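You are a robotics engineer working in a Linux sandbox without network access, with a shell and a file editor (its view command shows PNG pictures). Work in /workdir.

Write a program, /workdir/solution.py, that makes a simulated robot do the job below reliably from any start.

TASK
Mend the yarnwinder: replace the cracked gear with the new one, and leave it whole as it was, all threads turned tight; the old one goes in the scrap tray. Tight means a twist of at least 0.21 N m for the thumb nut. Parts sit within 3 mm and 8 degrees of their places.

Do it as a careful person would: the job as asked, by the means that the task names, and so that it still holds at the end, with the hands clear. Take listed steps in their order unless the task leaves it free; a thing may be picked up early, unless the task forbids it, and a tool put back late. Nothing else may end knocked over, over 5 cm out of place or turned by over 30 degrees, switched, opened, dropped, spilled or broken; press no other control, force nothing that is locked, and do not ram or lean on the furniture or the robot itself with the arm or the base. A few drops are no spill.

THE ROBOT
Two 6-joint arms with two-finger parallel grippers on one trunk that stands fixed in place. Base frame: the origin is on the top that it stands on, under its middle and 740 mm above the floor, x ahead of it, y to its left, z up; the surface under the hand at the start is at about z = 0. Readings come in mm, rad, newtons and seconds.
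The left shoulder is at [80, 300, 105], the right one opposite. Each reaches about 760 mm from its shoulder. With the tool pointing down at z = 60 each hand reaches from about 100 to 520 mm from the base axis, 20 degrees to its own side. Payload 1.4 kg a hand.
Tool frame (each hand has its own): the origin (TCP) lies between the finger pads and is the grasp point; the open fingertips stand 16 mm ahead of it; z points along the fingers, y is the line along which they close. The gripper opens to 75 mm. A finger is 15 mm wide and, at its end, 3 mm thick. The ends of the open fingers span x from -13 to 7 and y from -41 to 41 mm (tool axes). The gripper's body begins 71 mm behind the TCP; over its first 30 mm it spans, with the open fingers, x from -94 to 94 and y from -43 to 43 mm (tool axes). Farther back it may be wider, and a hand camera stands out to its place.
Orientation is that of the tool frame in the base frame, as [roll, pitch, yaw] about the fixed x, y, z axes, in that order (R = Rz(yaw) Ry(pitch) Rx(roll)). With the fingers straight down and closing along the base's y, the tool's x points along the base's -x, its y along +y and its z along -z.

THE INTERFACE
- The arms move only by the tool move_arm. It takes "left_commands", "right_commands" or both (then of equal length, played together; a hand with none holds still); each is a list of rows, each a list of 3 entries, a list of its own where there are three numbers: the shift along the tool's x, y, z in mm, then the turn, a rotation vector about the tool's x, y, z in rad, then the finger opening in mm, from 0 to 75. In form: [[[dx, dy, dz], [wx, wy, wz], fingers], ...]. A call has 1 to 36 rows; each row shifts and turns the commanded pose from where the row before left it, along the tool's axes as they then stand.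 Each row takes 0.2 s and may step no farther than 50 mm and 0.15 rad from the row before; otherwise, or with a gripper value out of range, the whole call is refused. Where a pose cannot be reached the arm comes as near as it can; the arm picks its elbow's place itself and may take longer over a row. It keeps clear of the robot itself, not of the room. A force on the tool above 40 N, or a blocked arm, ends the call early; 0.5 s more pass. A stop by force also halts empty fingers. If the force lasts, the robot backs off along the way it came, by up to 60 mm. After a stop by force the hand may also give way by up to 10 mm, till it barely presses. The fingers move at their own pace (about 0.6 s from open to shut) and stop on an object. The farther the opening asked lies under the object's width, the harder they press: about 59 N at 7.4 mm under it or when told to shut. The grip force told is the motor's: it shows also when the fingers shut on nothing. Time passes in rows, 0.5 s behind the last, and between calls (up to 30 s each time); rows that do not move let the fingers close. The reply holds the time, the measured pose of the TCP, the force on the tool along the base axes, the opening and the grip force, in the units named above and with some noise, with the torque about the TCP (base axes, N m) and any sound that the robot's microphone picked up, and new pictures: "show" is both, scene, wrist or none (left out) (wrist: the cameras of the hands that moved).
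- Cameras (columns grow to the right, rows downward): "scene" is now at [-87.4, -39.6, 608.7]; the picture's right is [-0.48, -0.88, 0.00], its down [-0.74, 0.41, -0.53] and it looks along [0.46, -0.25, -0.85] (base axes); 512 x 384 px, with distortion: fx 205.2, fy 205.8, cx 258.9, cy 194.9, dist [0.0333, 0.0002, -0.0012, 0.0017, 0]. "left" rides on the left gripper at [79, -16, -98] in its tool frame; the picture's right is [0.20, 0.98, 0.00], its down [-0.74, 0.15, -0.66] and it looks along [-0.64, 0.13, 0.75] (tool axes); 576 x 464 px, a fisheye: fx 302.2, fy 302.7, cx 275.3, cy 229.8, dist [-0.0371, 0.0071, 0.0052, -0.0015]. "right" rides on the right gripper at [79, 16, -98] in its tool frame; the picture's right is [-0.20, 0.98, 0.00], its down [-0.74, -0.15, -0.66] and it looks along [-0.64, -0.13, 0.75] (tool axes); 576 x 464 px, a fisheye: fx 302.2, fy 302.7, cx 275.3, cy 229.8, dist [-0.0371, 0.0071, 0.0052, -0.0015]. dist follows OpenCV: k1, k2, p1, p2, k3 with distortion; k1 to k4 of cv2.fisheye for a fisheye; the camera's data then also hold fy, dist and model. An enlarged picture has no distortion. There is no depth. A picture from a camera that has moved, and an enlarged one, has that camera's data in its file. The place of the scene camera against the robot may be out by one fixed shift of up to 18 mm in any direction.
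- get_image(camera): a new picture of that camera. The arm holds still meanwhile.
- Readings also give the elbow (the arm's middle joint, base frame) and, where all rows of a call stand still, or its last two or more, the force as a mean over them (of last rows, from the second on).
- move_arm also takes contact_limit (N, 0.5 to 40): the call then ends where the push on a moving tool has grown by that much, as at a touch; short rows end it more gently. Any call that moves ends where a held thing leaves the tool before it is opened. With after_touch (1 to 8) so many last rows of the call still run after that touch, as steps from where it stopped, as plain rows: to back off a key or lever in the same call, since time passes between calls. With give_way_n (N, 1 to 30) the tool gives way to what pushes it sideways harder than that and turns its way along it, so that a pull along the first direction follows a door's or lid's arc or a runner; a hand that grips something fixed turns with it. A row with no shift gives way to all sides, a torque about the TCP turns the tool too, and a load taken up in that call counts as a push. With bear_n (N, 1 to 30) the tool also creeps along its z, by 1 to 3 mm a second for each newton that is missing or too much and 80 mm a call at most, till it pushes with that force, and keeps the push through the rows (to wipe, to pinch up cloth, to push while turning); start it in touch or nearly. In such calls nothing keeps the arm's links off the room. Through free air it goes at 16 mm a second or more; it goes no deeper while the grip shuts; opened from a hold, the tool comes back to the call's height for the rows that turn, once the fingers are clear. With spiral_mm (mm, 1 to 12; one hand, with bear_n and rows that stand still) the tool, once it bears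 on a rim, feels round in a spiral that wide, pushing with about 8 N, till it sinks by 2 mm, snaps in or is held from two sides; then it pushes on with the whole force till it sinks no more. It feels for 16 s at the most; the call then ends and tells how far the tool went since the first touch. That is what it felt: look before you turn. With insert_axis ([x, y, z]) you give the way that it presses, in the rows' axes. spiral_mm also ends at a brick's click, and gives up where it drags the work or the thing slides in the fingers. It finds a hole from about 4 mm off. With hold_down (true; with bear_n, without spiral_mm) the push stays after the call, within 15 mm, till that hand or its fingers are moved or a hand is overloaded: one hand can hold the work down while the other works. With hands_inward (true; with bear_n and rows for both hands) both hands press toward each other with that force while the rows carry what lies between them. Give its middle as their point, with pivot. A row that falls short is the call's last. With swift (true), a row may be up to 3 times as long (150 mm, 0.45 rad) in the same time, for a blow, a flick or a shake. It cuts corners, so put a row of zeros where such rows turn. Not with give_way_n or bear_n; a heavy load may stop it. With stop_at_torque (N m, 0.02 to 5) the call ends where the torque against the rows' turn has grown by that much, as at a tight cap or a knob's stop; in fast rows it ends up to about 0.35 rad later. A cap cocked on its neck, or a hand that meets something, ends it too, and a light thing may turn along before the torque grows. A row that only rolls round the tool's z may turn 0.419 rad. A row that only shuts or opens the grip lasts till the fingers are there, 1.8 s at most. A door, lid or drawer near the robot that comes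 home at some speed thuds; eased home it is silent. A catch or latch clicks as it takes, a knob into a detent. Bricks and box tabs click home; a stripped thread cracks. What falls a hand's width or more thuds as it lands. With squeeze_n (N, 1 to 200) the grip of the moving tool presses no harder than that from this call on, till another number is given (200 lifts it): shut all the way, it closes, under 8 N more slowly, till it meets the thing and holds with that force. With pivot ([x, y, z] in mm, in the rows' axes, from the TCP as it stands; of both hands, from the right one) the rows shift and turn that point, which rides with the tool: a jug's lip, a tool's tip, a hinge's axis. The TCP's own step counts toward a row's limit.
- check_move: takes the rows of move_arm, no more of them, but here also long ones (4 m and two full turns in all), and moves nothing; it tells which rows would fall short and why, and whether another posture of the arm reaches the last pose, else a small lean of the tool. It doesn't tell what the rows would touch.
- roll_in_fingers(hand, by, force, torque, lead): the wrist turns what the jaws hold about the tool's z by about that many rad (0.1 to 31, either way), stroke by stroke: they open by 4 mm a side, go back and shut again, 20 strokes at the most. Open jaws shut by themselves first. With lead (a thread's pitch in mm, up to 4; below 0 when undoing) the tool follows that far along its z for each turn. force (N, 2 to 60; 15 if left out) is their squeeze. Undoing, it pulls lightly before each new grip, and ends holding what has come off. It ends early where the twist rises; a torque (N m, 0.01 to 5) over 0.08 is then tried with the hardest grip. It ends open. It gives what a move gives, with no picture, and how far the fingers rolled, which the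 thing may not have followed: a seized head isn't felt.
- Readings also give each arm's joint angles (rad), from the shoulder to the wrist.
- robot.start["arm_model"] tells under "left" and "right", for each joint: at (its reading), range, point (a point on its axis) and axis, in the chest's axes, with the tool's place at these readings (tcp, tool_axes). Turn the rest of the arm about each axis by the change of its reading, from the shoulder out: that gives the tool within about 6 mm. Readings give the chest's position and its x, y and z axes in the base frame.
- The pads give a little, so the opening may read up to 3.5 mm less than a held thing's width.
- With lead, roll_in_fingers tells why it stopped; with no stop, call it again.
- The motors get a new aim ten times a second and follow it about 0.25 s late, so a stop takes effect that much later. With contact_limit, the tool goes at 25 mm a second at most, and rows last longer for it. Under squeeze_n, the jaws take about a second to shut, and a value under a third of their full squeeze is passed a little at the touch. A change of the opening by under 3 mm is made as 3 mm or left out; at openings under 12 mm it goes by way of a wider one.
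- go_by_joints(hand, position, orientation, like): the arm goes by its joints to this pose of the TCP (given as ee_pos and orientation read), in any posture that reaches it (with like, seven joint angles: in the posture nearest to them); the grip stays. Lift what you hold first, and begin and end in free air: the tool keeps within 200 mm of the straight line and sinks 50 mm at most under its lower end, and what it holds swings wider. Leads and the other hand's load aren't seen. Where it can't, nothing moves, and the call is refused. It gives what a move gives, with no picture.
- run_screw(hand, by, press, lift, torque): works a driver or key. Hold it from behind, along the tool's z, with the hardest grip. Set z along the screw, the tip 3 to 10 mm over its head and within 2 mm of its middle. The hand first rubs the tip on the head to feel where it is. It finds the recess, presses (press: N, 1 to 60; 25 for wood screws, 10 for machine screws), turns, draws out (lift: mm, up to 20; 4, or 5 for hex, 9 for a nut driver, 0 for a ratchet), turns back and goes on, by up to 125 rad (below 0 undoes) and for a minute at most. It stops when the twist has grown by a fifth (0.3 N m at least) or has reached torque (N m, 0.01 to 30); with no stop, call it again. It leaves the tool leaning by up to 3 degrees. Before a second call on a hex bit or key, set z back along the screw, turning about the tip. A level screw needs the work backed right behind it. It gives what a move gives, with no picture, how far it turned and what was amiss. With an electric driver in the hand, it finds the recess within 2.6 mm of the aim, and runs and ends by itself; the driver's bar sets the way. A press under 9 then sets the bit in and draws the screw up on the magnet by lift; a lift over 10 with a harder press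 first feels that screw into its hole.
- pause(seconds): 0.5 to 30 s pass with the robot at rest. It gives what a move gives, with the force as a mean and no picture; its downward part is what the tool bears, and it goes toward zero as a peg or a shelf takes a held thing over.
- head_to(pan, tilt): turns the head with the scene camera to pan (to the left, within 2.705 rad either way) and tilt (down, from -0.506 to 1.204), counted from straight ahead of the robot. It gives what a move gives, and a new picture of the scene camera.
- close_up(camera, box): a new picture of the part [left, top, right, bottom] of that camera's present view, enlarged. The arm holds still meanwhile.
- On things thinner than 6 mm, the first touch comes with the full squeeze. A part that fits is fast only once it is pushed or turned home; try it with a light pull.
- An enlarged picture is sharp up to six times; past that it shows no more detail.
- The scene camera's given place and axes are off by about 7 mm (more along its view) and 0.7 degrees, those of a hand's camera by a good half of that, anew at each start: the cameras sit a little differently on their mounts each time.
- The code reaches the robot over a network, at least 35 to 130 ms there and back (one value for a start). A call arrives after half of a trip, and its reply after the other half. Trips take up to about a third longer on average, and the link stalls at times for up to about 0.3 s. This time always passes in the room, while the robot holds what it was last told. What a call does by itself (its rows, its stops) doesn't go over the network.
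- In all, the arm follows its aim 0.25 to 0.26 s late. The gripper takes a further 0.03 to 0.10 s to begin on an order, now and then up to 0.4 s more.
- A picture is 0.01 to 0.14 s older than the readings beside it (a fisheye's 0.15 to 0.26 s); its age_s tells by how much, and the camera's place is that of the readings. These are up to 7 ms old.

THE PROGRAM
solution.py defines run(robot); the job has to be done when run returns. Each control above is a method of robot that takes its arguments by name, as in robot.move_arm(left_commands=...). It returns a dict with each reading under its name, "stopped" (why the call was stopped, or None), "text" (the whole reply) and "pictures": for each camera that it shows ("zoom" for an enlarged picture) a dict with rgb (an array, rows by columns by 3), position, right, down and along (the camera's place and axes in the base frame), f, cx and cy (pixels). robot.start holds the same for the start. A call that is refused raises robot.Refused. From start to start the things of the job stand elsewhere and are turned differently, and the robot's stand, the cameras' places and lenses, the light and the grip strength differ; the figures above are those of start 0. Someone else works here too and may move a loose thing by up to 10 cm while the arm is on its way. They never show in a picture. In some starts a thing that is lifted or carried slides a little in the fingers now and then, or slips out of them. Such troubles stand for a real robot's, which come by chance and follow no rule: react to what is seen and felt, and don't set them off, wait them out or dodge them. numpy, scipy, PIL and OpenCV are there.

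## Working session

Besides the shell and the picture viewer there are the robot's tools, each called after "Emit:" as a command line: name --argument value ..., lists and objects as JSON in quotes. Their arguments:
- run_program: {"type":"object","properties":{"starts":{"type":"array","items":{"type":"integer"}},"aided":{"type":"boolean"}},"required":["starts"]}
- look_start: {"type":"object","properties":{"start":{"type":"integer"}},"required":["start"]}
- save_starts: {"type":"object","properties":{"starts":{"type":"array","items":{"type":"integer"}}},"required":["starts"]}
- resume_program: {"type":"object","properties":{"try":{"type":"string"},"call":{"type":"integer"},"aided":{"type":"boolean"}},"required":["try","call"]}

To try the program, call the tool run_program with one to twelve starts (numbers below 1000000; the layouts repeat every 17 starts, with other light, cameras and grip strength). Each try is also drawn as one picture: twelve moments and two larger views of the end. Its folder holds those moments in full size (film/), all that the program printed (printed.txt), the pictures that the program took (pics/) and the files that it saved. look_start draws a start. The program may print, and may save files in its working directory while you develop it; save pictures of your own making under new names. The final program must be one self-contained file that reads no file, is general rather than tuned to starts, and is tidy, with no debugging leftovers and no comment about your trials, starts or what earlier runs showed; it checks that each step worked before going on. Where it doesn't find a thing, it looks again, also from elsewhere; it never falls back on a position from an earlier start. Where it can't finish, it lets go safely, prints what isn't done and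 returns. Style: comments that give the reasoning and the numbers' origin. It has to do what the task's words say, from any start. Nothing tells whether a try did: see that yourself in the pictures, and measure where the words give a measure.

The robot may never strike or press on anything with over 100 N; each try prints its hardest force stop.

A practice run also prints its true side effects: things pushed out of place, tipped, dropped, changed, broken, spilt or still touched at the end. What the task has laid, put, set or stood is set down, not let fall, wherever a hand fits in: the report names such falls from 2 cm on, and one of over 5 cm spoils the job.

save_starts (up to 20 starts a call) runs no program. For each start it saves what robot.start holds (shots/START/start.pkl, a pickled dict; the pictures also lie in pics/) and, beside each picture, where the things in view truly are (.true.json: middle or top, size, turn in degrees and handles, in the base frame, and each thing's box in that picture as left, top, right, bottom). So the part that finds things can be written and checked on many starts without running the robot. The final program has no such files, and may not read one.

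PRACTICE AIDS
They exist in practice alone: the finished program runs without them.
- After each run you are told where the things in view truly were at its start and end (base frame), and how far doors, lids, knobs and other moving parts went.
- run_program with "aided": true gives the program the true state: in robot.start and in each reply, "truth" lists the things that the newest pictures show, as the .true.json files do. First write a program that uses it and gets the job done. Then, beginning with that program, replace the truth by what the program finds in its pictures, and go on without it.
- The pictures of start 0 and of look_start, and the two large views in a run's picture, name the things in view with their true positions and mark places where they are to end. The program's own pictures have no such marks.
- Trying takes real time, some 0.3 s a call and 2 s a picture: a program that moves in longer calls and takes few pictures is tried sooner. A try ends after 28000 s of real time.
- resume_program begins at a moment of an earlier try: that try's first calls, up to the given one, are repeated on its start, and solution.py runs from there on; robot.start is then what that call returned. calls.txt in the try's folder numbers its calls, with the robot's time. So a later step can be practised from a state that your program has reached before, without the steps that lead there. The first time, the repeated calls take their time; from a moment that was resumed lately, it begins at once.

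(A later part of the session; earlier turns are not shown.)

Emit:
run_program --starts '[24,62,66,67,68,69,70,71,72,73,74,75]' --aided true

```text
start 24: the program ran to its end; ended at 1770 s after 990 calls; force stops 0; side effects: none; picture: runs/040_start24/film.png
truly, at the start (base frame, mm): new gear middle [165.0, 120.0, 32.0], turned -33.0 degrees; double gear middle [220.0, -130.0, 38.0], turned -90.0 degrees; bridge bar middle [220.0, -130.0, 62.0], turned -90.0 degrees; crank middle [203.0, -78.0, 91.0], turned -90.0 degrees; yarn cone middle [220.0, -175.0, 112.0], turned -90.0 degrees; thumb nut middle [220.0, -5.0, 74.0], turned -90.0 degrees; thumb nut middle [220.0, -255.0, 74.0], turned -90.0 degrees; axle cap middle [220.0, -78.0, 93.0], turned -90.0 degrees; cracked gear middle [220.0, -78.0, 52.0], turned -90.0 degrees; scrap top [260.0, -500.0, 4.0], turned -90.0 degrees; scrap tray middle [260.0, -500.0, 14.0], turned -90.0 degrees; leaflet middle [451.0, -28.0, 133.0], turned -101.0 degrees
truly, at the end (base frame, mm): new gear middle [220.0, -78.0, 52.0], turned -60.0 degrees; double gear middle [220.0, -129.0, 38.0], turned -90.0 degrees; cone pinion middle [220.0, -176.0, 52.0], turned -90.0 degrees; bridge bar middle [220.0, -131.0, 61.0], turned -90.0 degrees; crank middle [237.0, 68.0, 22.0], turned -90.0 degrees; yarn cone middle [97.0, -110.0, 43.0], turned -60.0 degrees; thumb nut middle [220.0, -5.0, 74.0], turned -17.0 degrees; thumb nut middle [220.0, -255.0, 75.0], turned 140.0 degrees; axle cap middle [132.0, 46.0, 8.0], turned -30.0 degrees; cracked gear middle [262.0, -506.0, 36.0], turned 150.0 degrees; scrap top [260.0, -500.0, 4.0], turned -90.0 degrees; scrap tray middle [260.0, -500.0, 14.0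], turned -90.0 degrees
#702 Setback: the left nut has jammed on its thread.
#726 Setback: the left nut has jammed on its thread.
#752 Setback: the left nut has jammed on its thread.
#779 Setback: the left nut has jammed on its thread.
#806 Setback: the left nut has jammed on its thread.
#834 Setback: the left nut has jammed on its thread.
#862 Setback: the left nut has jammed on its thread.
#891 Setback: the left nut has jammed on its thread.
#921 Setback: the left nut has jammed on its thread.
#943 Setback: the left nut has jammed on its thread.
#965 Setback: the left nut has jammed on its thread.
#986 Setback: the left nut has jammed on its thread.
#986 Giving up, as a step has failed 12 times. Not done: put on the left nut; put on the crank; put on the axle cap; put on the yarn cone; turn the crank to where it pointed.

start 62: the program ran to its end; ended at 1307 s after 727 calls; force stops 0; side effects: none; picture: runs/040_start62/film.png
truly, at the start (base frame, mm): new gear middle [238.0, 146.0, 32.0], turned -118.0 degrees; double gear middle [220.0, -80.0, 38.0], turned -90.0 degrees; bridge bar middle [220.0, -80.0, 62.0], turned -90.0 degrees; crank middle [203.0, -28.0, 91.0], turned -90.0 degrees; yarn cone middle [220.0, -125.0, 112.0], turned -90.0 degrees; thumb nut middle [220.0, 45.0, 74.0], turned -90.0 degrees; thumb nut middle [220.0, -205.0, 74.0], turned -90.0 degrees; axle cap middle [220.0, -28.0, 93.0], turned -90.0 degrees; cracked gear middle [220.0, -28.0, 52.0], turned -90.0 degrees; scrap top [260.0, -450.0, 4.0], turned -90.0 degrees; scrap tray middle [260.0, -450.0, 14.0], turned -90.0 degrees; leaflet middle [495.0, -39.0, 133.0], turned -102.0 degrees
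truly, at the end (base frame, mm): new gear middle [220.0, -28.0, 52.0], turned -91.0 degrees; double gear middle [220.0, -80.0, 38.0], turned -57.0 degrees; cone pinion middle [220.0, -125.0, 52.0], turned -155.0 degrees; bridge bar middle [220.0, -79.0, 61.0], turned -90.0 degrees; crank middle [203.0, -27.0, 91.0], turned -91.0 degrees; yarn cone middle [220.0, -125.0, 112.0], turned -91.0 degrees; thumb nut middle [220.0, 45.0, 74.0], turned -95.0 degrees; thumb nut middle [220.0, -205.0, 74.0], turned -51.0 degrees; axle cap middle [220.0, -28.0, 93.0], turned -90.0 degrees; cracked gear middle [264.0, -454.0, 36.0], turned 179.0 degrees; scrap top [260.0, -450.0, 4.0], turned -90.0 degrees; scrap tray middle [260.0, -450.0, 14.0], turned -90.0 degrees
#263 Setback: there is no clear way for the right hand.
#725 The yarnwinder is mended.

start 66: the program ran to its end; ended at 1167 s after 681 calls; force stops 0; side effects: none; picture: runs/040_start66/film.png
truly, at the start (base frame, mm): new gear middle [377.0, 291.0, 32.0], turned 156.0 degrees; double gear middle [320.0, -30.0, 38.0], turned -90.0 degrees; bridge bar middle [320.0, -30.0, 62.0], turned -90.0 degrees; crank middle [303.0, 22.0, 91.0], turned -90.0 degrees; yarn cone middle [320.0, -75.0, 112.0], turned -90.0 degrees; thumb nut middle [320.0, 95.0, 74.0], turned -90.0 degrees; thumb nut middle [320.0, -155.0, 74.0], turned -90.0 degrees; axle cap middle [320.0, 22.0, 93.0], turned -90.0 degrees; cracked gear middle [320.0, 22.0, 52.0], turned -90.0 degrees; scrap top [360.0, -400.0, 4.0], turned -90.0 degrees; scrap tray middle [360.0, -400.0, 14.0], turned -90.0 degrees; leaflet middle [527.0, -68.0, 133.0], turned -95.0 degrees
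truly, at the end (base frame, mm): new gear middle [320.0, 22.0, 52.0], turned 153.0 degrees; double gear middle [320.0, -30.0, 38.0], turned -139.0 degrees; cone pinion middle [320.0, -75.0, 52.0], turned 87.0 degrees; bridge bar middle [320.0, -29.0, 61.0], turned -90.0 degrees; crank middle [303.0, 22.0, 91.0], turned -90.0 degrees; yarn cone middle [320.0, -75.0, 112.0], turned -94.0 degrees; thumb nut middle [320.0, 95.0, 74.0], turned -101.0 degrees; thumb nut middle [320.0, -155.0, 74.0], turned -56.0 degrees; axle cap middle [320.0, 22.0, 93.0], turned -59.0 degrees; cracked gear middle [362.0, -401.0, 36.0], turned -150.0 degrees; scrap top [360.0, -400.0, 4.0], turned -90.0 degrees; scrap tray middle [360.0, -400.0, 14.0], turned -90.0 degrees
#207 moved
#207 Setback: something has been moved.
#678 The yarnwinder is mended.

start 67: the program ran to its end; ended at 1163 s after 682 calls; force stops 0; side effects: none; picture: runs/040_start67/film.png
truly, at the start (base frame, mm): new gear middle [350.0, 274.0, 32.0], turned -175.0 degrees; double gear middle [320.0, 20.0, 38.0], turned -90.0 degrees; bridge bar middle [320.0, 20.0, 62.0], turned -90.0 degrees; crank middle [303.0, 72.0, 91.0], turned -90.0 degrees; yarn cone middle [320.0, -25.0, 112.0], turned -90.0 degrees; thumb nut middle [320.0, 145.0, 74.0], turned -90.0 degrees; thumb nut middle [320.0, -105.0, 74.0], turned -90.0 degrees; axle cap middle [320.0, 72.0, 93.0], turned -90.0 degrees; cracked gear middle [320.0, 72.0, 52.0], turned -90.0 degrees; scrap top [360.0, -350.0, 4.0], turned -90.0 degrees; scrap tray middle [360.0, -350.0, 14.0], turned -90.0 degrees; leaflet middle [571.0, 135.0, 133.0], turned -72.0 degrees
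truly, at the end (base frame, mm): new gear middle [320.0, 72.0, 52.0], turned 150.0 degrees; double gear middle [320.0, 20.0, 38.0], turned -90.0 degrees; cone pinion middle [320.0, -25.0, 52.0], turned -91.0 degrees; bridge bar middle [319.0, 20.0, 62.0], turned -90.0 degrees; crank middle [302.0, 72.0, 91.0], turned -90.0 degrees; yarn cone middle [319.0, -25.0, 112.0], turned -91.0 degrees; thumb nut middle [320.0, 145.0, 74.0], turned -86.0 degrees; thumb nut middle [320.0, -105.0, 75.0], turned -53.0 degrees; axle cap middle [320.0, 72.0, 93.0], turned 0.0 degrees; cracked gear middle [375.0, -354.0, 36.0], turned -152.0 degrees; scrap top [360.0, -350.0, 4.0], turned -90.0 degrees; scrap tray middle [360.0, -350.0, 14.0], turned -90.0 degrees
#423 moved
#680 The yarnwinder is mended.

start 68: the program ran to its end; ended at 1168 s after 691 calls; force stops 0; side effects: none; picture: runs/040_start68/film.png
truly, at the start (base frame, mm): new gear middle [169.0, 28.0, 32.0], turned -160.0 degrees; double gear middle [270.0, -130.0, 38.0], turned -90.0 degrees; bridge bar middle [270.0, -130.0, 62.0], turned -90.0 degrees; crank middle [253.0, -78.0, 91.0], turned -90.0 degrees; yarn cone middle [270.0, -175.0, 112.0], turned -90.0 degrees; thumb nut middle [270.0, -5.0, 74.0], turned -90.0 degrees; thumb nut middle [270.0, -255.0, 74.0], turned -90.0 degrees; axle cap middle [270.0, -78.0, 93.0], turned -90.0 degrees; cracked gear middle [270.0, -78.0, 52.0], turned -90.0 degrees; scrap top [310.0, -500.0, 4.0], turned -90.0 degrees; scrap tray middle [310.0, -500.0, 14.0], turned -90.0 degrees; leaflet middle [471.0, -117.0, 133.0], turned -99.0 degrees
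truly, at the end (base frame, mm): new gear middle [270.0, -78.0, 52.0], turned 145.0 degrees; double gear middle [270.0, -130.0, 38.0], turned -2.0 degrees; cone pinion middle [270.0, -176.0, 52.0], turned 88.0 degrees; bridge bar middle [270.0, -130.0, 61.0], turned -90.0 degrees; crank middle [253.0, -78.0, 91.0], turned -92.0 degrees; yarn cone middle [270.0, -176.0, 112.0], turned -93.0 degrees; thumb nut middle [270.0, -5.0, 74.0], turned 101.0 degrees; thumb nut middle [270.0, -255.0, 74.0], turned -86.0 degrees; axle cap middle [270.0, -78.0, 93.0], turned -120.0 degrees; cracked gear middle [314.0, -503.0, 36.0], turned -180.0 degrees; scrap top [310.0, -500.0, 4.0], turned -90.0 degrees; scrap tray middle [310.0, -500.0, 14.0], turned -90.0 degrees
#151 Setback: the left nut slipped out of the fingers.
#688 The yarnwinder is mended.

start 69: the program ran to its end; ended at 1177 s after 657 calls; force stops 0; side effects: none; picture: runs/040_start69/film.png
truly, at the start (base frame, mm): new gear middle [86.0, 111.0, 32.0], turned 82.0 degrees; double gear middle [270.0, -130.0, 38.0], turned -90.0 degrees; bridge bar middle [270.0, -130.0, 62.0], turned -90.0 degrees; crank middle [253.0, -78.0, 91.0], turned -90.0 degrees; yarn cone middle [270.0, -175.0, 112.0], turned -90.0 degrees; thumb nut middle [270.0, -5.0, 74.0], turned -90.0 degrees; thumb nut middle [270.0, -255.0, 74.0], turned -90.0 degrees; axle cap middle [270.0, -78.0, 93.0], turned -90.0 degrees; cracked gear middle [270.0, -78.0, 52.0], turned -90.0 degrees; scrap top [310.0, -500.0, 4.0], turned -90.0 degrees; scrap tray middle [310.0, -500.0, 14.0], turned -90.0 degrees; leaflet middle [474.0, -44.0, 133.0], turned -89.0 degrees
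truly, at the end (base frame, mm): new gear middle [270.0, -78.0, 52.0], turned 88.0 degrees; double gear middle [270.0, -130.0, 38.0], turned 135.0 degrees; cone pinion middle [270.0, -175.0, 52.0], turned -35.0 degrees; bridge bar middle [270.0, -131.0, 61.0], turned -90.0 degrees; crank middle [253.0, -78.0, 91.0], turned -91.0 degrees; yarn cone middle [270.0, -175.0, 112.0], turned -92.0 degrees; thumb nut middle [270.0, -5.0, 74.0], turned -56.0 degrees; thumb nut middle [270.0, -255.0, 75.0], turned -87.0 degrees; axle cap middle [270.0, -78.0, 93.0], turned -89.0 degrees; cracked gear middle [313.0, -503.0, 36.0], turned 180.0 degrees; scrap top [310.0, -500.0, 4.0], turned -90.0 degrees; scrap tray middle [310.0, -500.0, 14.0], turned -90.0 degrees
#258 Setback: the new gear is not where it was.
#654 The yarnwinder is mended.

start 70: the program ran to its end; ended at 1163 s after 664 calls; force stops 0; side effects: none; picture: runs/040_start70/film.png
truly, at the start (base frame, mm): new gear middle [224.0, 122.0, 32.0], turned -76.0 degrees; double gear middle [320.0, -80.0, 38.0], turned -90.0 degrees; bridge bar middle [320.0, -80.0, 62.0], turned -90.0 degrees; crank middle [303.0, -28.0, 91.0], turned -90.0 degrees; yarn cone middle [320.0, -125.0, 112.0], turned -90.0 degrees; thumb nut middle [320.0, 45.0, 74.0], turned -90.0 degrees; thumb nut middle [320.0, -205.0, 74.0], turned -90.0 degrees; axle cap middle [320.0, -28.0, 93.0], turned -90.0 degrees; cracked gear middle [320.0, -28.0, 52.0], turned -90.0 degrees; scrap top [360.0, -450.0, 4.0], turned -90.0 degrees; scrap tray middle [360.0, -450.0, 14.0], turned -90.0 degrees; leaflet middle [561.0, -11.0, 133.0], turned -80.0 degrees
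truly, at the end (base frame, mm): new gear middle [320.0, -28.0, 52.0], turned -95.0 degrees; double gear middle [320.0, -80.0, 38.0], turned -106.0 degrees; cone pinion middle [320.0, -125.0, 52.0], turned -65.0 degrees; bridge bar middle [320.0, -79.0, 61.0], turned -90.0 degrees; crank middle [303.0, -27.0, 91.0], turned -93.0 degrees; yarn cone middle [320.0, -125.0, 112.0], turned -71.0 degrees; thumb nut middle [320.0, 45.0, 74.0], turned -22.0 degrees; thumb nut middle [320.0, -205.0, 74.0], turned -57.0 degrees; axle cap middle [320.0, -28.0, 93.0], turned -120.0 degrees; cracked gear middle [362.0, -454.0, 36.0], turned -179.0 degrees; scrap top [360.0, -450.0, 4.0], turned -90.0 degrees; scrap tray middle [360.0, -450.0, 14.0], turned -90.0 degrees
#661 The yarnwinder is mended.

start 71: the program ran to its end; ended at 1062 s after 619 calls; force stops 1, the hardest at 40 N; side effects: none; picture: runs/040_start71/film.png
truly, at the start (base frame, mm): new gear middle [360.0, 94.0, 32.0], turned -80.0 degrees; double gear middle [320.0, -180.0, 38.0], turned -90.0 degrees; bridge bar middle [320.0, -180.0, 62.0], turned -90.0 degrees; crank middle [303.0, -128.0, 91.0], turned -90.0 degrees; yarn cone middle [320.0, -225.0, 112.0], turned -88.0 degrees; thumb nut middle [320.0, -55.0, 74.0], turned -90.0 degrees; thumb nut middle [320.0, -305.0, 74.0], turned -90.0 degrees; axle cap middle [320.0, -128.0, 93.0], turned -90.0 degrees; cracked gear middle [320.0, -128.0, 52.0], turned -90.0 degrees; scrap top [360.0, -550.0, 4.0], turned -90.0 degrees; scrap tray middle [360.0, -550.0, 14.0], turned -90.0 degrees; leaflet middle [599.0, -55.0, 133.0], turned -99.0 degrees
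truly, at the end (base frame, mm): new gear middle [320.0, -128.0, 52.0], turned -90.0 degrees; double gear middle [320.0, -179.0, 38.0], turned -85.0 degrees; cone pinion middle [320.0, -225.0, 52.0], turned -103.0 degrees; bridge bar middle [320.0, -181.0, 61.0], turned -90.0 degrees; crank middle [303.0, -128.0, 91.0], turned -87.0 degrees; yarn cone middle [320.0, -225.0, 112.0], turned -38.0 degrees; thumb nut middle [320.0, -55.0, 74.0], turned -86.0 degrees; thumb nut middle [320.0, -305.0, 74.0], turned -57.0 degrees; axle cap middle [320.0, -128.0, 93.0], turned -90.0 degrees; cracked gear middle [363.0, -555.0, 36.0], turned 179.0 degrees; scrap top [360.0, -550.0, 4.0], turned -90.0 degrees; scrap tray middle [360.0, -550.0, 14.0], turned -90.0 degrees
#560 Setback: the yarn cone is not where it was.
#617 The yarnwinder is mended.

start 72: the program ran to its end; ended at 1146 s after 672 calls; force stops 0; side effects: none; picture: runs/040_start72/film.png
truly, at the start (base frame, mm): new gear middle [317.0, 194.0, 32.0], turned -115.0 degrees; double gear middle [320.0, -30.0, 38.0], turned -90.0 degrees; bridge bar middle [320.0, -30.0, 62.0], turned -90.0 degrees; crank middle [303.0, 22.0, 91.0], turned -90.0 degrees; yarn cone middle [320.0, -75.0, 112.0], turned -90.0 degrees; thumb nut middle [320.0, 95.0, 74.0], turned -90.0 degrees; thumb nut middle [320.0, -155.0, 74.0], turned -90.0 degrees; axle cap middle [320.0, 22.0, 93.0], turned -90.0 degrees; cracked gear middle [320.0, 22.0, 52.0], turned -90.0 degrees; scrap top [360.0, -400.0, 4.0], turned -90.0 degrees; scrap tray middle [360.0, -400.0, 14.0], turned -90.0 degrees; leaflet middle [535.0, -52.0, 133.0], turned -81.0 degrees
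truly, at the end (base frame, mm): new gear middle [320.0, 22.0, 52.0], turned -149.0 degrees; double gear middle [320.0, -30.0, 38.0], turned 127.0 degrees; cone pinion middle [320.0, -76.0, 52.0], turned -95.0 degrees; bridge bar middle [320.0, -31.0, 61.0], turned -90.0 degrees; crank middle [302.0, 22.0, 91.0], turned -89.0 degrees; yarn cone middle [320.0, -76.0, 112.0], turned -92.0 degrees; thumb nut middle [320.0, 95.0, 74.0], turned -61.0 degrees; thumb nut middle [320.0, -155.0, 74.0], turned -58.0 degrees; axle cap middle [320.0, 22.0, 93.0], turned -29.0 degrees; cracked gear middle [366.0, -402.0, 36.0], turned -152.0 degrees; scrap top [360.0, -400.0, 4.0], turned -90.0 degrees; scrap tray middle [360.0, -400.0, 14.0], turned -90.0 degrees
#257 Setback: the scrap tray is not where it was.
#670 The yarnwinder is mended.

start 73: the program ran to its end; ended at 1269 s after 700 calls; force stops 0; side effects: none; picture: runs/040_start73/film.png
truly, at the start (base frame, mm): new gear middle [411.0, 258.0, 32.0], turned 11.0 degrees; double gear middle [320.0, 20.0, 38.0], turned -90.0 degrees; bridge bar middle [320.0, 20.0, 62.0], turned -90.0 degrees; crank middle [303.0, 72.0, 91.0], turned -90.0 degrees; yarn cone middle [320.0, -25.0, 112.0], turned -90.0 degrees; thumb nut middle [320.0, 145.0, 74.0], turned -90.0 degrees; thumb nut middle [320.0, -105.0, 74.0], turned -90.0 degrees; axle cap middle [320.0, 72.0, 93.0], turned -90.0 degrees; cracked gear middle [320.0, 72.0, 52.0], turned -90.0 degrees; scrap top [360.0, -350.0, 4.0], turned -90.0 degrees; scrap tray middle [360.0, -350.0, 14.0], turned -90.0 degrees; leaflet middle [570.0, -36.0, 133.0], turned -100.0 degrees
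truly, at the end (base frame, mm): new gear middle [320.0, 72.0, 52.0], turned -30.0 degrees; double gear middle [320.0, 20.0, 38.0], turned -53.0 degrees; cone pinion middle [320.0, -26.0, 52.0], turned -156.0 degrees; bridge bar middle [320.0, 20.0, 61.0], turned -90.0 degrees; crank middle [303.0, 72.0, 91.0], turned -89.0 degrees; yarn cone middle [320.0, -26.0, 112.0], turned -91.0 degrees; thumb nut middle [320.0, 145.0, 74.0], turned -57.0 degrees; thumb nut middle [320.0, -105.0, 75.0], turned -46.0 degrees; axle cap middle [320.0, 72.0, 93.0], turned 0.0 degrees; cracked gear middle [372.0, -354.0, 36.0], turned -152.0 degrees; scrap top [360.0, -350.0, 4.0], turned -90.0 degrees; scrap tray middle [360.0, -350.0, 14.0], turned -90.0 degrees
#579 Setback: the crank does not sit on its seat.
#698 The yarnwinder is mended.

start 74: the program ran to its end; ended at 1105 s after 631 calls; force stops 1, the hardest at 40 N; side effects: none; picture: runs/040_start74/film.png
truly, at the start (base frame, mm): new gear middle [214.0, 111.0, 32.0], turned 25.0 degrees; double gear middle [320.0, -179.0, 38.0], turned -87.0 degrees; bridge bar middle [320.0, -180.0, 62.0], turned -90.0 degrees; crank middle [303.0, -128.0, 91.0], turned -90.0 degrees; yarn cone middle [320.0, -225.0, 112.0], turned -101.0 degrees; thumb nut middle [320.0, -55.0, 74.0], turned -90.0 degrees; thumb nut middle [320.0, -305.0, 74.0], turned -90.0 degrees; axle cap middle [320.0, -128.0, 93.0], turned -90.0 degrees; cracked gear middle [320.0, -128.0, 52.0], turned -90.0 degrees; scrap top [360.0, -550.0, 4.0], turned -90.0 degrees; leaflet middle [509.0, -99.0, 133.0], turned -80.0 degrees; scrap tray middle [360.0, -550.0, 14.0], turned -90.0 degrees
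truly, at the end (base frame, mm): new gear middle [320.0, -128.0, 52.0], turned -31.0 degrees; double gear middle [320.0, -180.0, 38.0], turned 129.0 degrees; cone pinion middle [320.0, -226.0, 52.0], turned -166.0 degrees; bridge bar middle [320.0, -181.0, 61.0], turned -90.0 degrees; crank middle [303.0, -128.0, 91.0], turned -90.0 degrees; yarn cone middle [320.0, -226.0, 112.0], turned -104.0 degrees; thumb nut middle [320.0, -55.0, 74.0], turned -92.0 degrees; thumb nut middle [320.0, -305.0, 75.0], turned -111.0 degrees; axle cap middle [320.0, -128.0, 93.0], turned -91.0 degrees; cracked gear middle [361.0, -554.0, 36.0], turned -150.0 degrees; scrap top [360.0, -550.0, 4.0], turned -90.0 degrees; scrap tray middle [360.0, -550.0, 14.0], turned -90.0 degrees
#251 Setback: the scrap tray is not where it was.
#629 The yarnwinder is mended.

start 75: the program ran to its end; ended at 233 s after 81 calls; force stops 0; side effects: none; picture: runs/040_start75/film.png
truly, at the start (base frame, mm): new gear middle [165.0, 120.0, 32.0], turned -33.0 degrees; double gear middle [220.0, -130.0, 38.0], turned -90.0 degrees; bridge bar middle [220.0, -130.0, 62.0], turned -90.0 degrees; crank middle [203.0, -78.0, 91.0], turned -90.0 degrees; yarn cone middle [220.0, -175.0, 112.0], turned -90.0 degrees; thumb nut middle [220.0, -5.0, 74.0], turned -90.0 degrees; thumb nut middle [220.0, -255.0, 74.0], turned -90.0 degrees; axle cap middle [220.0, -78.0, 93.0], turned -90.0 degrees; cracked gear middle [220.0, -78.0, 52.0], turned -90.0 degrees; scrap top [260.0, -500.0, 4.0], turned -90.0 degrees; scrap tray middle [260.0, -500.0, 14.0], turned -90.0 degrees; leaflet middle [451.0, -28.0, 133.0], turned -101.0 degrees
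truly, at the end (base frame, mm): new gear middle [165.0, 120.0, 32.0], turned -33.0 degrees; double gear middle [220.0, -130.0, 38.0], turned -90.0 degrees; bridge bar middle [220.0, -130.0, 62.0], turned -90.0 degrees; crank middle [203.0, -78.0, 91.0], turned -90.0 degrees; yarn cone middle [220.0, -175.0, 112.0], turned -90.0 degrees; thumb nut middle [220.0, -5.0, 74.0], turned -90.0 degrees; thumb nut middle [220.0, -255.0, 74.0], turned -90.0 degrees; axle cap middle [220.0, -78.0, 93.0], turned -90.0 degrees; cracked gear middle [220.0, -78.0, 52.0], turned -90.0 degrees; scrap top [260.0, -500.0, 4.0], turned -90.0 degrees; scrap tray middle [260.0, -500.0, 14.0], turned -90.0 degrees
#24 Setback: the right camera does not show the winder.
#29 Setback: the right camera does not show the winder.
#34 Setback: the right camera does not show the winder.
#39 Setback: the right camera does not show the winder.
#44 Setback: the right camera does not show the winder.
#49 Setback: the right camera does not show the winder.
#54 Setback: the right camera does not show the winder.
#59 Setback: the right camera does not show the winder.
#64 Setback: the right camera does not show the winder.
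#69 Setback: the right camera does not show the winder.
#74 Setback: the right camera does not show the winder.
#79 Setback: the right camera does not show the winder.
#79 Giving up, as a step has failed 12 times. Not done: everything.
```

```bash
cd /workdir; head -60 runs/040_start75/log.txt | cut -c1-200; ls runs/040_start75 | head -30
```

```text
===== 0 survey
      fit1 BASE+CONE+CAP+CRANK+NUT+NUT+BAR q0.89 len1804 [-5.2  1.6  7.9 -0.8  0.8  0.4]
winder error [-10.22   2.02   0.     0.     0.     0.39]
   travel     #4 t6 l [200.5 469.7 155.4] yaw 51 lean 10 r-c [-0.   0.9  0.1  0.2  0.   0.2] F [2. 2. 2.] Mz 0.07 w 75.1
   travel     #5 t9 r [ 197.7 -466.5  154.8] yaw -50 lean 9 r-c [-1.1  0.3 -0.1  0.2  0.2 -0.1] F [-2.  3. -2.] Mz -0.02 w 75.1
      fit2 BASE+CONE+BAR q0.91 len1093 [-1.5  2.7  0.8 -0.2 -0.4 -0. ]
      fit3 BASE+CONE+BAR q0.91 len1346 [ 6.9 -5.   0.5  0.   0.4  0. ]
      fit4 BASE+CONE+BAR q0.93 len1122 [ 7.3 -4.9 -0.4  0.1 -0.3 -0. ]
      fit5 BASE+CONE+BAR q0.81 len1087 [ 5.9 22.4 -0.5 -0.  -0.3 -0. ]
      fit6 finger+finger q0.97 len331 [-5.3 -0.6  4.5  0.   0.   0. ]
   travel     #21 t31 l [168.2 -48.7 168.3] yaw -70 lean 21 r-c [-1.1 -0.3  1.4 -0.2 -0.1  0.2] F [-1.  5. -3.] Mz 0.03 w 75.1
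      fit7 BASE+CONE+CAP+NUT+NUT+BAR q0.80 len516 [ -5.7 -18.1  11.8  -6.1   1.5  -1.4]
      fit8 finger+finger q0.91 len317 [ 4.3 -2.7  0.5 -0.   0.2  0. ]
PRINT Setback: the right camera does not show the winder.
   TROUBLE    #24 t31 l [173.7 -29.3 158.6] yaw -69 lean 16 r-c [-1.1 -0.3  1.4 -0.2 -0.1  0.2] F [-1.  5. -3.] Mz 0.03 w 75.1
== checkpoint t24 call 24 t 31.0
   travel     #26 t41 l [204.5 464.6 155.5] yaw 49 lean 10 r-c [ 1.6 -1.3  0.1 -0.2  0.1 -0.5] F [-2. -3. -2.] Mz -0.1 w 75.1
   travel     #27 t42 r [ 200.4 -466.8  155.2] yaw -50 lean 10 r-c [-0.1  0.1  0.   0.1  0.2  0.1] F [-3.  2. -3.] Mz 0.02 w 75.1
   travel     #28 t49 l [175.6 -48.  163.3] yaw -70 lean 20 r-c [ 1.9 -0.1 -0.5 -0.1 -0.1  0.4] F [-1.  4. -3.] Mz 0.02 w 75.1
      fit9 BASE+BAR q0.90 len283 [ 0.5 -0.9 -0.9 -0.1 -0.   0. ]
PRINT Setback: the right camera does not show the winder.
   TROUBLE    #29 t49 l [175.2 -47.1 164. ] yaw -70 lean 20 r-c [ 1.9 -0.1 -0.5 -0.1 -0.1  0.4] F [-1.  4. -3.] Mz 0.02 w 75.1
== checkpoint t29 call 29 t 49.1
   travel     #31 t58 l [206.1 465.1 157.7] yaw 49 lean 10 r-c [ 2.3 -1.2  1.   0.   0.1 -0.5] F [-1. -1. -1.] Mz -0.08 w 75.1
   travel     #32 t60 r [ 200.9 -467.8  155.6] yaw -50 lean 10 r-c [ 0.1 -0.3  0.2 -0.1 -0.1  0. ] F [ 2. -3.  2.] Mz -0.04 w 75.1
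   travel     #33 t67 l [175.7 -47.1 164.4] yaw -70 lean 20 r-c [ 1.9  0.3 -0.2  0.  -0.   0.5] F [-1.  4. -3.] Mz 0.1 w 75.1
      fit10 BASE+BAR q0.90 len292 [-0.3  0.1 -0.3 -0.  -0.   0.1]
PRINT Setback: the right camera does not show the winder.
   TROUBLE    #34 t67 l [175.9 -47.1 164.7] yaw -70 lean 20 r-c [ 1.9  0.3 -0.2  0.  -0.   0.5] F [-1.  4. -3.] Mz 0.1 w 75.1
== checkpoint t34 call 34 t 66.8
   travel     #36 t76 l [205.5 467.9 157. ] yaw 49 lean 10 r-c [ 2.   0.   0.7 -0.   0.1 -0.5] F [-2. -3. -3.] Mz -0.03 w 75.1
   travel     #37 t77 r [ 201.3 -467.5  155.2] yaw -50 lean 10 r-c [ 0.3 -0.1  0.  -0.1 -0.1  0.1] F [-2.  2. -2.] Mz 0.02 w 75.1
   travel     #38 t84 l [177.4 -47.9 163.4] yaw -70 lean 20 r-c [ 2.7 -0.  -0.6  0.  -0.1  0.4] F [-2.  5. -3.] Mz 0.05 w 75.1
      fit11 BASE+BAR q0.91 len298 [ 0.4  0.1 -0.5  0.1 -0.1 -0. ]
PRINT Setback: the right camera does not show the winder.
   TROUBLE    #39 t84 l [177.  -48.1 163.8] yaw -70 lean 20 r-c [ 2.7 -0.  -0.6  0.  -0.1  0.4] F [-2.  5. -3.] Mz 0.05 w 75.1
== checkpoint t39 call 39 t 84.4
   travel     #41 t94 l [202.3 464.4 154.6] yaw 49 lean 10 r-c [ 0.8 -1.3 -0.3 -0.1  0.2 -0.4] F [-2. -2. -3.] Mz -0.09 w 75.1
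   travel     #42 t95 r [ 201.5 -468.2  155.8] yaw -50 lean 10 r-c [ 0.4 -0.4  0.3 -0.1 -0.1  0.1] F [-1.  1. -1.] Mz -0.02 w 75.1
   travel     #43 t102 l [177.7 -45.6 164.6] yaw -70 lean 20 r-c [ 2.8  0.9 -0.1 -0.  -0.1  0.4] F [-1.  3. -2.] Mz 0.07 w 75.1
      fit12 BASE+BAR q0.92 len300 [ 0.   0.3  0.1 -0.  -0.   0. ]
PRINT Setback: the right camera does not show the winder.
   TROUBLE    #44 t102 l [177.6 -45.8 164.5] yaw -70 lean 20 r-c [ 2.8  0.9 -0.1 -0.  -0.1  0.4] F [-1.  3. -2.] Mz 0.07 w 75.1
== checkpoint t44 call 44 t 102.0
   travel     #46 t111 l [203.7 466.9 156.9] yaw 49 lean 10 r-c [ 1.3 -0.3  0.7 -0.   0.1 -0.5] F [-0. -1. -0.] Mz -0.06 w 75.1
   travel     #47 t112 r [ 201.  -467.5  154.8] yaw -50 lean 10 r-c [ 0.2 -0.1 -0.1 -0.  -0.   0. ] F [ 1. -2.  1.] Mz 0.01 w 75.1
   travel     #48 t119 l [178.5 -48.3 161.7] yaw -69 lean 20 r-c [ 3.1 -0.2 -1.2 -0.1 -0.1  0.5] F [-1.  5. -4.] Mz 0.09 w 75.1
      fit13 BASE+BAR q0.88 len282 [-0.1 -0.  -0.2 -0.  -0.  -0. ]
PRINT Setback: the right camera does not show the winder.
   TROUBLE    #49 t119 l [178.5 -48.2 161.9] yaw -69 lean 20 r-c [ 3.1 -0.2 -1.2 -0.1 -0.1  0.5] F [-1.  5. -4.] Mz 0.09 w 75.1
== checkpoint t49 call 49 t 119.4
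   travel     #51 t128 l [205.2 466.2 157.9] yaw 49 lean 10 r-c [ 1.9 -0.7  1.1  0.1  0.1 -0.4] F [-2. -2. -3.] Mz -0.02 w 75.1
   travel     #52 t130 r [ 200.9 -467.4  154.7] yaw -50 lean 10 r-c [ 0.1 -0.1 -0.2 -0.  -0.   0. ] F [ 0. -0.  1.] Mz 0.04 w 75.1
   travel     #53 t137 l [175.7 -48.6 162.4] yaw -70 lean 20 r-c [ 1.9 -0.3 -0.9  0.  -0.2  0.4] F [-1.  5. -3.] Mz 0.1 w 75.1
      fit14 BASE+BAR q0.93 len295 [ 0.1 -0.3 -0.3 -0.   0.  -0. ]
PRINT Setback: the right camera does not show the winder.
   TROUBLE    #54 t137 l [175.6 -48.3 162.6] yaw -70 lean 20 r-c [ 1.9 -0.3 -0.9  0.  -0.2  0.4] F [-1.  5. -3.] Mz 0.1 w 75.1
== checkpoint t54 call 54 t 136.7
   travel     #56 t146 l [203.  465.5 156.6] yaw 49 lean 10 r-c [ 1.  -1.   0.5 -0.   0.3 -0.5] F [-2. -2. -2.] Mz -0.05 w 75.1
   travel     #57 t147 r [ 200.7 -467.   154.8] yaw -50 lean 10 r-c [ 0.1  0.1 -0.1 -0.1 -0.   0. ] F [ 1. -3.  2.] Mz 0.02 w 75.1
calls.txt
ck_end.pkl
ck_t24.pkl
ck_t29.pkl
ck_t34.pkl
ck_t39.pkl
ck_t44.pkl
ck_t49.pkl
ck_t54.pkl
ck_t59.pkl
ck_t64.pkl
ck_t69.pkl
ck_t74.pkl
film
film.png
log.txt
pics
printed.txt
solution.py
```

```bash
cd /workdir; n=$(grep -n "jammed" runs/040_start24/log.txt | head -1 | cut -d: -f1); sed -n "$((n-75)),$((n+45))p" runs/040_start24/log.txt | cut -c1-190
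```

```text
      #613 right nut at [ 206.7 -263.2   67.4] est-true [-0.3  0.1 -0.1] yaw 5.2/-130 tilt 0.2/0
== checkpoint 12 call 613 t 1068.0
===== 13 put_on left nut
   travel     #615 t1076 r [228.8 128.   61.5] yaw 73 lean 10 r-c [-3.4  0.5  0.4  0.2 -0.   0.7] F [-3. -8. -2.] Mz 0.05 w 74.6
      fit219 BASE+BAR q1.00 len11 [ 0.4 -0.8 -0.1 -0.1  0.  -0.1]
      fit220 NUT q0.96 len79 [ 3.6 -2.1 -1.6 -0.1 -0.  -0.2]
      #616 left nut at [240.9 127.1  -1.6] est-true [-0.1 -0.  -2.1] yaw -29.4/105 tilt 0.1/0
      fit221 BASE+BAR q1.00 len20 [ 1.6 -1.5 -0.1 -0.2  0.  -0.2]
      fit222 NUT q0.97 len161 [1.3 1.3 0.3 0.  0.  0. ]
      #619 left nut at [242.7 127.6  -1.3] est-true [ 1.7  0.5 -1.8] yaw -29.4/105 tilt 0.1/0
   reach_for  #621 t1081 r [240.6 123.4  20.4] yaw 71 lean 10 r-c [-1.1 -0.5  1.   0.  -0.1  0. ] F [-2. -3. -1.] Mz 0.01 w 40.6
   close_on   #622 t1083 r [241.9 125.7  21.1] yaw 71 lean 11 r-c [ 0.3  1.7  1.8  0.7 -0.2 -0. ] F [0. 2. 3.] Mz 0.0 w 29.1
      fit223 BASE+BAR q0.00 len0 [ 0.4 -0.7 -0.2 -0.1  0.  -0.1]
      fit224 NUT q0.94 len134 [ 0.7 -0.3  0.  -0.1 -0.3 -0.4]
      #625 left nut at [243.  128.1  39.8] est-true [ 1.  -0.1 -1.7] yaw -28.9/106 tilt 0.6/0
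   lift       #625 t1086 r [242.2 126.7  62.3] yaw 71 lean 11 r-c [ 0.7  2.7  1.1  1.  -0.5  0.1] F [-4. -9. -3.] Mz 0.02 w 29.1
   travel     #626 t1089 r [203.  -15.1 117.6] yaw 70 lean 10 r-c [-0.3 -0.3 -0.4 -0.2  0.  -0.2] F [2. 5. 1.] Mz -0.03 w 29.1
      fit225 BASE+BAR q0.90 len358 [ 1.9 -0.7  1.3  0.   0.9 -0.2]
      fit226 NUT q0.93 len137 [ 0.2  0.1 -0.1  0.1 -0.3 -0.1]
      #628 left nut at [202.3 -13.6  93.9] est-true [-1.1  1.8 -2.6] yaw -30.2/104 tilt 0.8/1
      fit227 BASE+BAR q0.89 len343 [ 0.6 -0.4 -0.5 -0.1  0.5 -0.1]
      fit228 NUT q0.91 len135 [ 0.   0.  -0.   0.1  0.   0.2]
      #633 left nut at [204.2 -12.7  92.5] est-true [-0.3  2.6 -3. ] yaw -30.2/104 tilt 0.7/0
   aim        #635 t1095 r [204.  -13.7 111.3] yaw 71 lean 10 r-c [-0.2 -0.   1.3  0.  -0.4 -0.6] F [-0.  0.  2.] Mz -0.03 w 29.1
   touch      #636 t1096 r [203.4 -15.4 105.2] yaw 70 lean 10 r-c [0. 0. 0. 0. 0. 0.] F [-1. -3. -2.] Mz -0.04 w 29.0
         above seat 16.0 est-true [-0.4  1.7 -2.7] yaw -30.1/105 tilt 0.3/6
   bear       #637 t1101 r [202.6 -12.1  93.2] yaw 70 lean 11 r-c [0. 0. 0. 0. 0. 0.] F [-3. -3.  6.] Mz -0.12 w 29.0
         above seat 4.0 est-true [-1.2  2.3 -3.7] yaw -30.4/107 tilt 0.8/0
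   bear       #638 t1102 r [202.5 -12.1  93.3] yaw 70 lean 11 r-c [0. 0. 0. 0. 0. 0.] F [-2. -2.  7.] Mz -0.08 w 29.0
         above seat 4.1 est-true [-1.2  2.3 -3.6] yaw -30.3/107 tilt 0.7/0
      fit229 BASE+BAR q0.92 len339 [ 0.6  0.3 -0.1 -0.2  0.4  0.2]
      fit230 NUT q0.92 len154 [-1.4 -0.1 -1.1  0.5 -0.6  2.6]
      #643 left nut at [203.1 -12.6  73.2] est-true [-1.3  0.6 -1.3] yaw -27.6/107 tilt 0.7/0
   strokes right 23 168
   travel     #644 t1111 r [199.  -17.  111.1] yaw 25 lean 11 r-c [-0.4 -0.8 -1.1 -0.3  0.3  0.5] F [2. 4. 1.] Mz 0.06 w 41.0
      fit231 BASE+BAR q0.90 len327 [ 0.3 -1.   1.6  0.4 -0.1 -0.1]
      fit232 BASE+BAR q0.91 len237 [-0.2  0.6 -0.4  0.1  0.7  0.2]
      fit233 BASE+BAR q0.65 len201 [-0.8  0.5 -2.2 -0.2  0.8  0.2]
      fit234 BASE+BAR q0.65 len208 [ 0.3  1.  -0.6  0.   0.2  0. ]
   straddle   #652 t1124 r [208.2 -15.2  95. ] yaw 168 lean 12 r-c [-0.3 -0.4 -0.1 -0.2  0.   0.1] F [ 0. -0.  2.] Mz -0.04 w 41.0
   stroke     #653 t1127 r [199.1 -14.   91.9] yaw 24 lean 12 r-c [-1.   1.1 -1.1  0.1  0.2  1.2] F [2. 1. 2.] Mz 0.1 w 28.8
   stroke     #655 t1134 r [197.9 -15.4  91.6] yaw 25 lean 12 r-c [-2.2 -0.3 -0.9  0.1  0.4  1.3] F [3. 3. 6.] Mz 0.1 w 29.0
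   stroke     #657 t1141 r [198.1 -15.5  91.3] yaw 25 lean 12 r-c [-2.  -0.4 -0.7  0.1  0.3  1.3] F [ 0. -0.  4.] Mz 0.09 w 28.4
   stroke     #659 t1148 r [197.9 -15.4  90.9] yaw 25 lean 12 r-c [-2.2 -0.3 -0.6  0.2  0.4  1.5] F [1. 2. 6.] Mz 0.08 w 28.3
      fit235 BASE+BAR q0.65 len227 [-1.2  0.5 -0.6  0.1  0.3  0.3]
      fit236 NUT q0.88 len152 [-0.2 -0.3  2.1 -0.  -0.1  4.2]
      #662 left nut at [204.1 -13.6  74.4] est-true [-0.3 -0.3  1.9] yaw 4.2/-109 tilt 0.1/0
   stroke     #663 t1155 r [198.1 -15.1  90.9] yaw 25 lean 12 r-c [-2.1  0.  -2.1  0.2  0.4  1.3] F [ 0.  0. -0.] Mz 0.11 w 28.8
   stroke     #665 t1162 r [198.2 -14.8  91.8] yaw 24 lean 12 r-c [-1.9  0.3 -0.7  0.1  0.4  1.2] F [ 0. -1.  1.] Mz 0.07 w 29.0
   stroke     #667 t1169 r [199.2 -15.4  91.5] yaw 25 lean 12 r-c [-0.9 -0.3 -0.5  0.2  0.3  1.4] F [-2. -4.  0.] Mz 0.1 w 28.8
   stroke     #669 t1176 r [198.9 -15.   90.9] yaw 25 lean 12 r-c [-1.2  0.1 -0.6  0.1  0.2  1.4] F [3. 4. 4.] Mz 0.12 w 28.4
      fit237 BASE+BAR q0.71 len253 [-0.4 -0.   0.3  0.1  0.4  0.1]
      fit238 NUT q0.92 len143 [-0.1 -0.3  0.1  0.  -0.  -8.2]
      #672 left nut at [204.3 -13.5  72.4] est-true [-0.1 -0.3  1.9] yaw -8.2/37 tilt 0.0/0
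   stroke     #673 t1183 r [199.3 -15.1  89.9] yaw 25 lean 12 r-c [-0.9 -0.  -1.3  0.1  0.2  1.3] F [-3. -4. -3.] Mz 0.11 w 28.4
   stroke     #675 t1190 r [198.2 -13.9  88.7] yaw 24 lean 12 r-c [-1.9  1.3 -1.9  0.2  0.3  1.1] F [-1. -4.  0.] Mz 0.11 w 28.8
   stroke     #677 t1197 r [198.8 -14.7  88.9] yaw 25 lean 12 r-c [-1.3  0.5 -1.2  0.3  0.1  1.3] F [-0. -1. -1.] Mz 0.1 w 29.1
   stroke     #679 t1204 r [198.5 -14.6  89.1] yaw 25 lean 12 r-c [-1.6  0.6 -0.5  0.4 -0.3  1.4] F [0. 3. 5.] Mz 0.08 w 28.8
      fit239 BASE+BAR q0.73 len261 [-0.3 -0.2  0.2 -0.   0.4  0.1]
      fit240 NUT q0.95 len164 [-0.1 -0.1 -0.1  0.  -0.1  0.3]
      #682 left nut at [204.3 -13.4  70.3] est-true [-0.1 -0.1  1.8] yaw 0.3/-180 tilt 0.1/0
   stroke     #683 t1212 r [199.3 -14.5  88.3] yaw 25 lean 12 r-c [-0.9  0.6 -0.7  0.2 -0.1  1.5] F [1. 1. 1.] Mz 0.08 w 28.4
   stroke     #685 t1218 r [199.5 -14.6  87.7] yaw 25 lean 12 r-c [-0.7  0.5 -0.8  0.3 -0.3  1.3] F [2. 5. 3.] Mz 0.1 w 28.4
   stroke     #687 t1225 r [199.9 -14.5  87. ] yaw 25 lean 12 r-c [-0.3  0.6 -1.   0.3 -0.4  1.7] F [-2. -4.  1.] Mz 0.15 w 28.8
   stroke     #689 t1232 r [202.  -13.7  86.1] yaw 27 lean 13 r-c [ 1.9  1.4 -1.4  0.2 -1.   3.6] F [3. 3. 2.] Mz 0.45 w 28.8
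      fit241 BASE+BAR q0.71 len257 [-0.   0.   0.2  0.1  0.1 -0.1]
      fit242 NUT q0.88 len151 [-0.1 -0.3  0.6  0.1 -0.1 -1.1]
      #692 left nut at [204.2 -13.6  68.9] est-true [-0.2 -0.3  2.4] yaw -1.1/89 tilt 0.1/0
   stroke     #693 t1240 r [202.  -13.9  86. ] yaw 27 lean 13 r-c [ 1.8  1.3 -1.5  0.3 -1.2  3.5] F [ 1. -1.  0.] Mz 0.49 w 28.8
      [696 move_arm] stopped in row 4 (right hand): the torque grew by the amount asked; the commanded pose is now the measured one
   twist      #697 t1248 r [208.4 -14.8  87.9] yaw 161 lean 11 r-c [-0.4  0.8  0.1  0.1 -0.3  5.4] F [2. 2. 2.] Mz 0.38 w 28.4
   twist      #698 t1249 r [209.3 -15.1  87.9] yaw 160 lean 12 r-c [ 0.3  0.4  0.1  0.3 -0.3  6.2] F [-1. -3.  0.] Mz 0.55 w 28.4
      fit243 BASE+BAR q0.71 len255 [ 0.6 -0.2 -0.9  0.1  0.3 -0.1]
      fit244 NUT q0.93 len150 [-0.4 -0.4  2.3  0.2  0.  -3. ]
      #702 left nut at [204.  -13.7  69.1] est-true [-0.4 -0.4  2.6] yaw -3.0/87 tilt 0.2/0
PRINT Setback: the left nut has jammed on its thread.
   TROUBLE    #702 t1253 r [208.1 -13.9 114.5] yaw 160 lean 12 r-c [-0.   0.4 -0.   0.  -0.1  1.1] F [-2. -3. -2.] Mz -0.04 w 40.5
== checkpoint t702 call 702 t 1252.8
   strokes right 23 168
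   travel     #706 t1263 r [198.7 -13.5 113.1] yaw 25 lean 12 r-c [-0.5  0.6 -0.2  0.1  0.2  0.6] F [1. 2. 0.] Mz 0.07 w 40.5
      fit245 BASE+BAR q0.91 len324 [ 0.5 -1.   1.3  0.3  0.1 -0.1]
      fit246 BASE+BAR q0.90 len244 [ 0.1  0.2 -0.1  0.   0.4  0.1]
      fit247 BASE+BAR q0.68 len214 [ 0.4 -0.4 -0.8 -0.3  0.5  0. ]
      fit248 BASE+BAR q0.69 len216 [ 1.   0.6 -1.1 -0.1  0.2  0. ]
   straddle   #714 t1276 r [208.5 -15.9  89.5] yaw 168 lean 12 r-c [-0.2 -0.7 -0.2 -0.2  0.1  0.1] F [2. 3. 1.] Mz -0.05 w 40.5
   stroke     #715 t1280 r [202.5 -13.2  86.7] yaw 27 lean 13 r-c [ 2.5  1.9 -1.2  0.  -0.8  3.7] F [-0. -1. -4.] Mz 0.48 w 28.8
   stroke     #717 t1287 r [202.4 -13.4  86.6] yaw 27 lean 13 r-c [ 2.3  1.6 -0.9  0.1 -1.   3.8] F [-2. -4. -6.] Mz 0.5 w 28.8
      [720 move_arm] stopped in row 4 (right hand): the torque grew by the amount asked; the commanded pose is now the measured one
   twist      #721 t1295 r [208.6 -15.2  89.2] yaw 159 lean 12 r-c [ 0.   0.3  0.   0.1 -0.3  4.6] F [ 2. -0.  1.] Mz 0.44 w 28.4
   twist      #722 t1296 r [209.7 -15.6  89.3] yaw 157 lean 12 r-c [ 1.1 -0.1  0.1  0.2 -0.3  5.1] F [3. 3. 3.] Mz 0.54 w 28.4
      fit249 BASE+BAR q0.75 len261 [-0.3  0.2  0.4  0.4  0.1 -0. ]
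      fit250 NUT q0.95 len151 [-0.6 -0.6  2.1  0.2 -0.  -4.9]
      #726 left nut at [203.8 -13.9  68.9] est-true [-0.6 -0.7  2.4] yaw -4.9/85 tilt 0.2/0
PRINT Setback: the left nut has jammed on its thread.
   TROUBLE    #726 t1300 r [209.1 -14.4 111.2] yaw 156 lean 12 r-c [ 0.1  0.5 -0.8  0.1 -0.1  0.6] F [ 0. -0. -2.] Mz -0.03 w 40.5
== checkpoint t726 call 726 t 1300.0
   strokes right 23 168
   travel     #730 t1311 r [199.6 -13.6 113.8] yaw 24 lean 12 r-c [-0.2  0.6  0.2  0.1  0.1  0.4] F [2. 4. 1.] Mz 0.04 w 40.5
      fit251 BASE+BAR q0.89 len316 [ 0.2 -1.   0.8  0.2  0.1 -0. ]
      fit252 BASE+BAR q0.91 len246 [-0.1  0.2 -0.2  0.1  0.4  0.1]
      fit253 BASE+BAR q0.70 len224 [ 0.4 -0.3 -0.5 -0.3  0.4  0.1]
      fit254 BASE+BAR q0.71 len221 [ 0.3  1.   0.2 -0.   0.  -0. ]
   straddle   #738 t1324 r [208.3 -14.2  91.1] yaw 168 lean 12 r-c [-0.2 -0.1  0.6 -0.1  0.   0. ] F [-0. -1.  2.] Mz -0.02 w 40.5
   stroke     #739 t1327 r [203.2 -13.2  86.5] yaw 28 lean 13 r-c [ 3.1  1.8 -1.   0.5 -0.9  4.3] F [ 1.  1. -1.] Mz 0.56 w 28.8
      [742 move_arm] stopped in row 4 (right hand): the torque grew by the amount asked; the commanded pose is now the measured one
   twist      #743 t1335 r [209.  -15.   88.8] yaw 164 lean 12 r-c [-0.2  0.1  0.3  0.2 -0.3  4.3] F [ 0. -1.  0.] Mz 0.24 w 28.6
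   twist      #744 t1337 r [209.  -15.3  88.9] yaw 162 lean 12 r-c [-0.2 -0.2  0.3  0.1 -0.3  4.2] F [2. 1. 1.] Mz 0.2 w 28.4
   twist      #745 t1338 r [208.9 -15.5  89. ] yaw 160 lean 12 r-c [-0.3 -0.3  0.3 -0.  -0.4  4.5] F [3. 1. 2.] Mz 0.37 w 28.3
   twist      #746 t1340 r [209.1 -15.5  88.9] yaw 159 lean 12 r-c [-0.1 -0.4  0.2 -0.1 -0.4  5.2] F [-0. -3.  0.] Mz 0.36 w 28.3
   twist      #747 t1341 r [210.  -16.3  88.6] yaw 157 lean 12 r-c [ 0.8 -1.3 -0.1 -0.2 -0.4  5.7] F [ 0. -1.  0.] Mz 0.53 w 28.3
   twist      #748 t1342 r [210.2 -16.7  88.7] yaw 156 lean 12 r-c [ 0.9 -1.6 -0.1 -0.2 -0.5  6.2] F [ 1. -1.  1.] Mz 0.66 w 28.3
      fit255 BASE+BAR q0.74 len261 [-0.4  0.2 -0.1  0.1  0.  -0.1]
      fit256 NUT q0.94 len150 [-0.6 -0.7  2.1  0.1  0.1 -6.6]
      #752 left nut at [203.7 -13.9  68.9] est-true [-0.6 -0.7  2.4] yaw -6.6/83 tilt 0.1/0
PRINT Setback: the left nut has jammed on its thread.
   TROUBLE    #752 t1346 r [209.9 -14.3 112.2] yaw 155 lean 12 r-c [ 0.4  0.5 -0.6  0.1 -0.2  0.9] F [-0. -1. -2.] Mz -0.04 w 40.3
== checkpoint t752 call 752 t 1345.5
   strokes right 23 168
   travel     #756 t1356 r [200.1 -14.5 113.8] yaw 25 lean 12 r-c [-0.   0.2  0.1  0.1  0.1  0.6] F [ 1.  2. -0.] Mz 0.06 w 40.3
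      fit257 BASE+BAR q0.90 len325 [ 0.3 -0.7  0.5  0.1  0.1  0.1]
      fit258 BASE+BAR q0.91 len246 [ 0.   0.1 -0.1 -0.   0.2  0.1]
```

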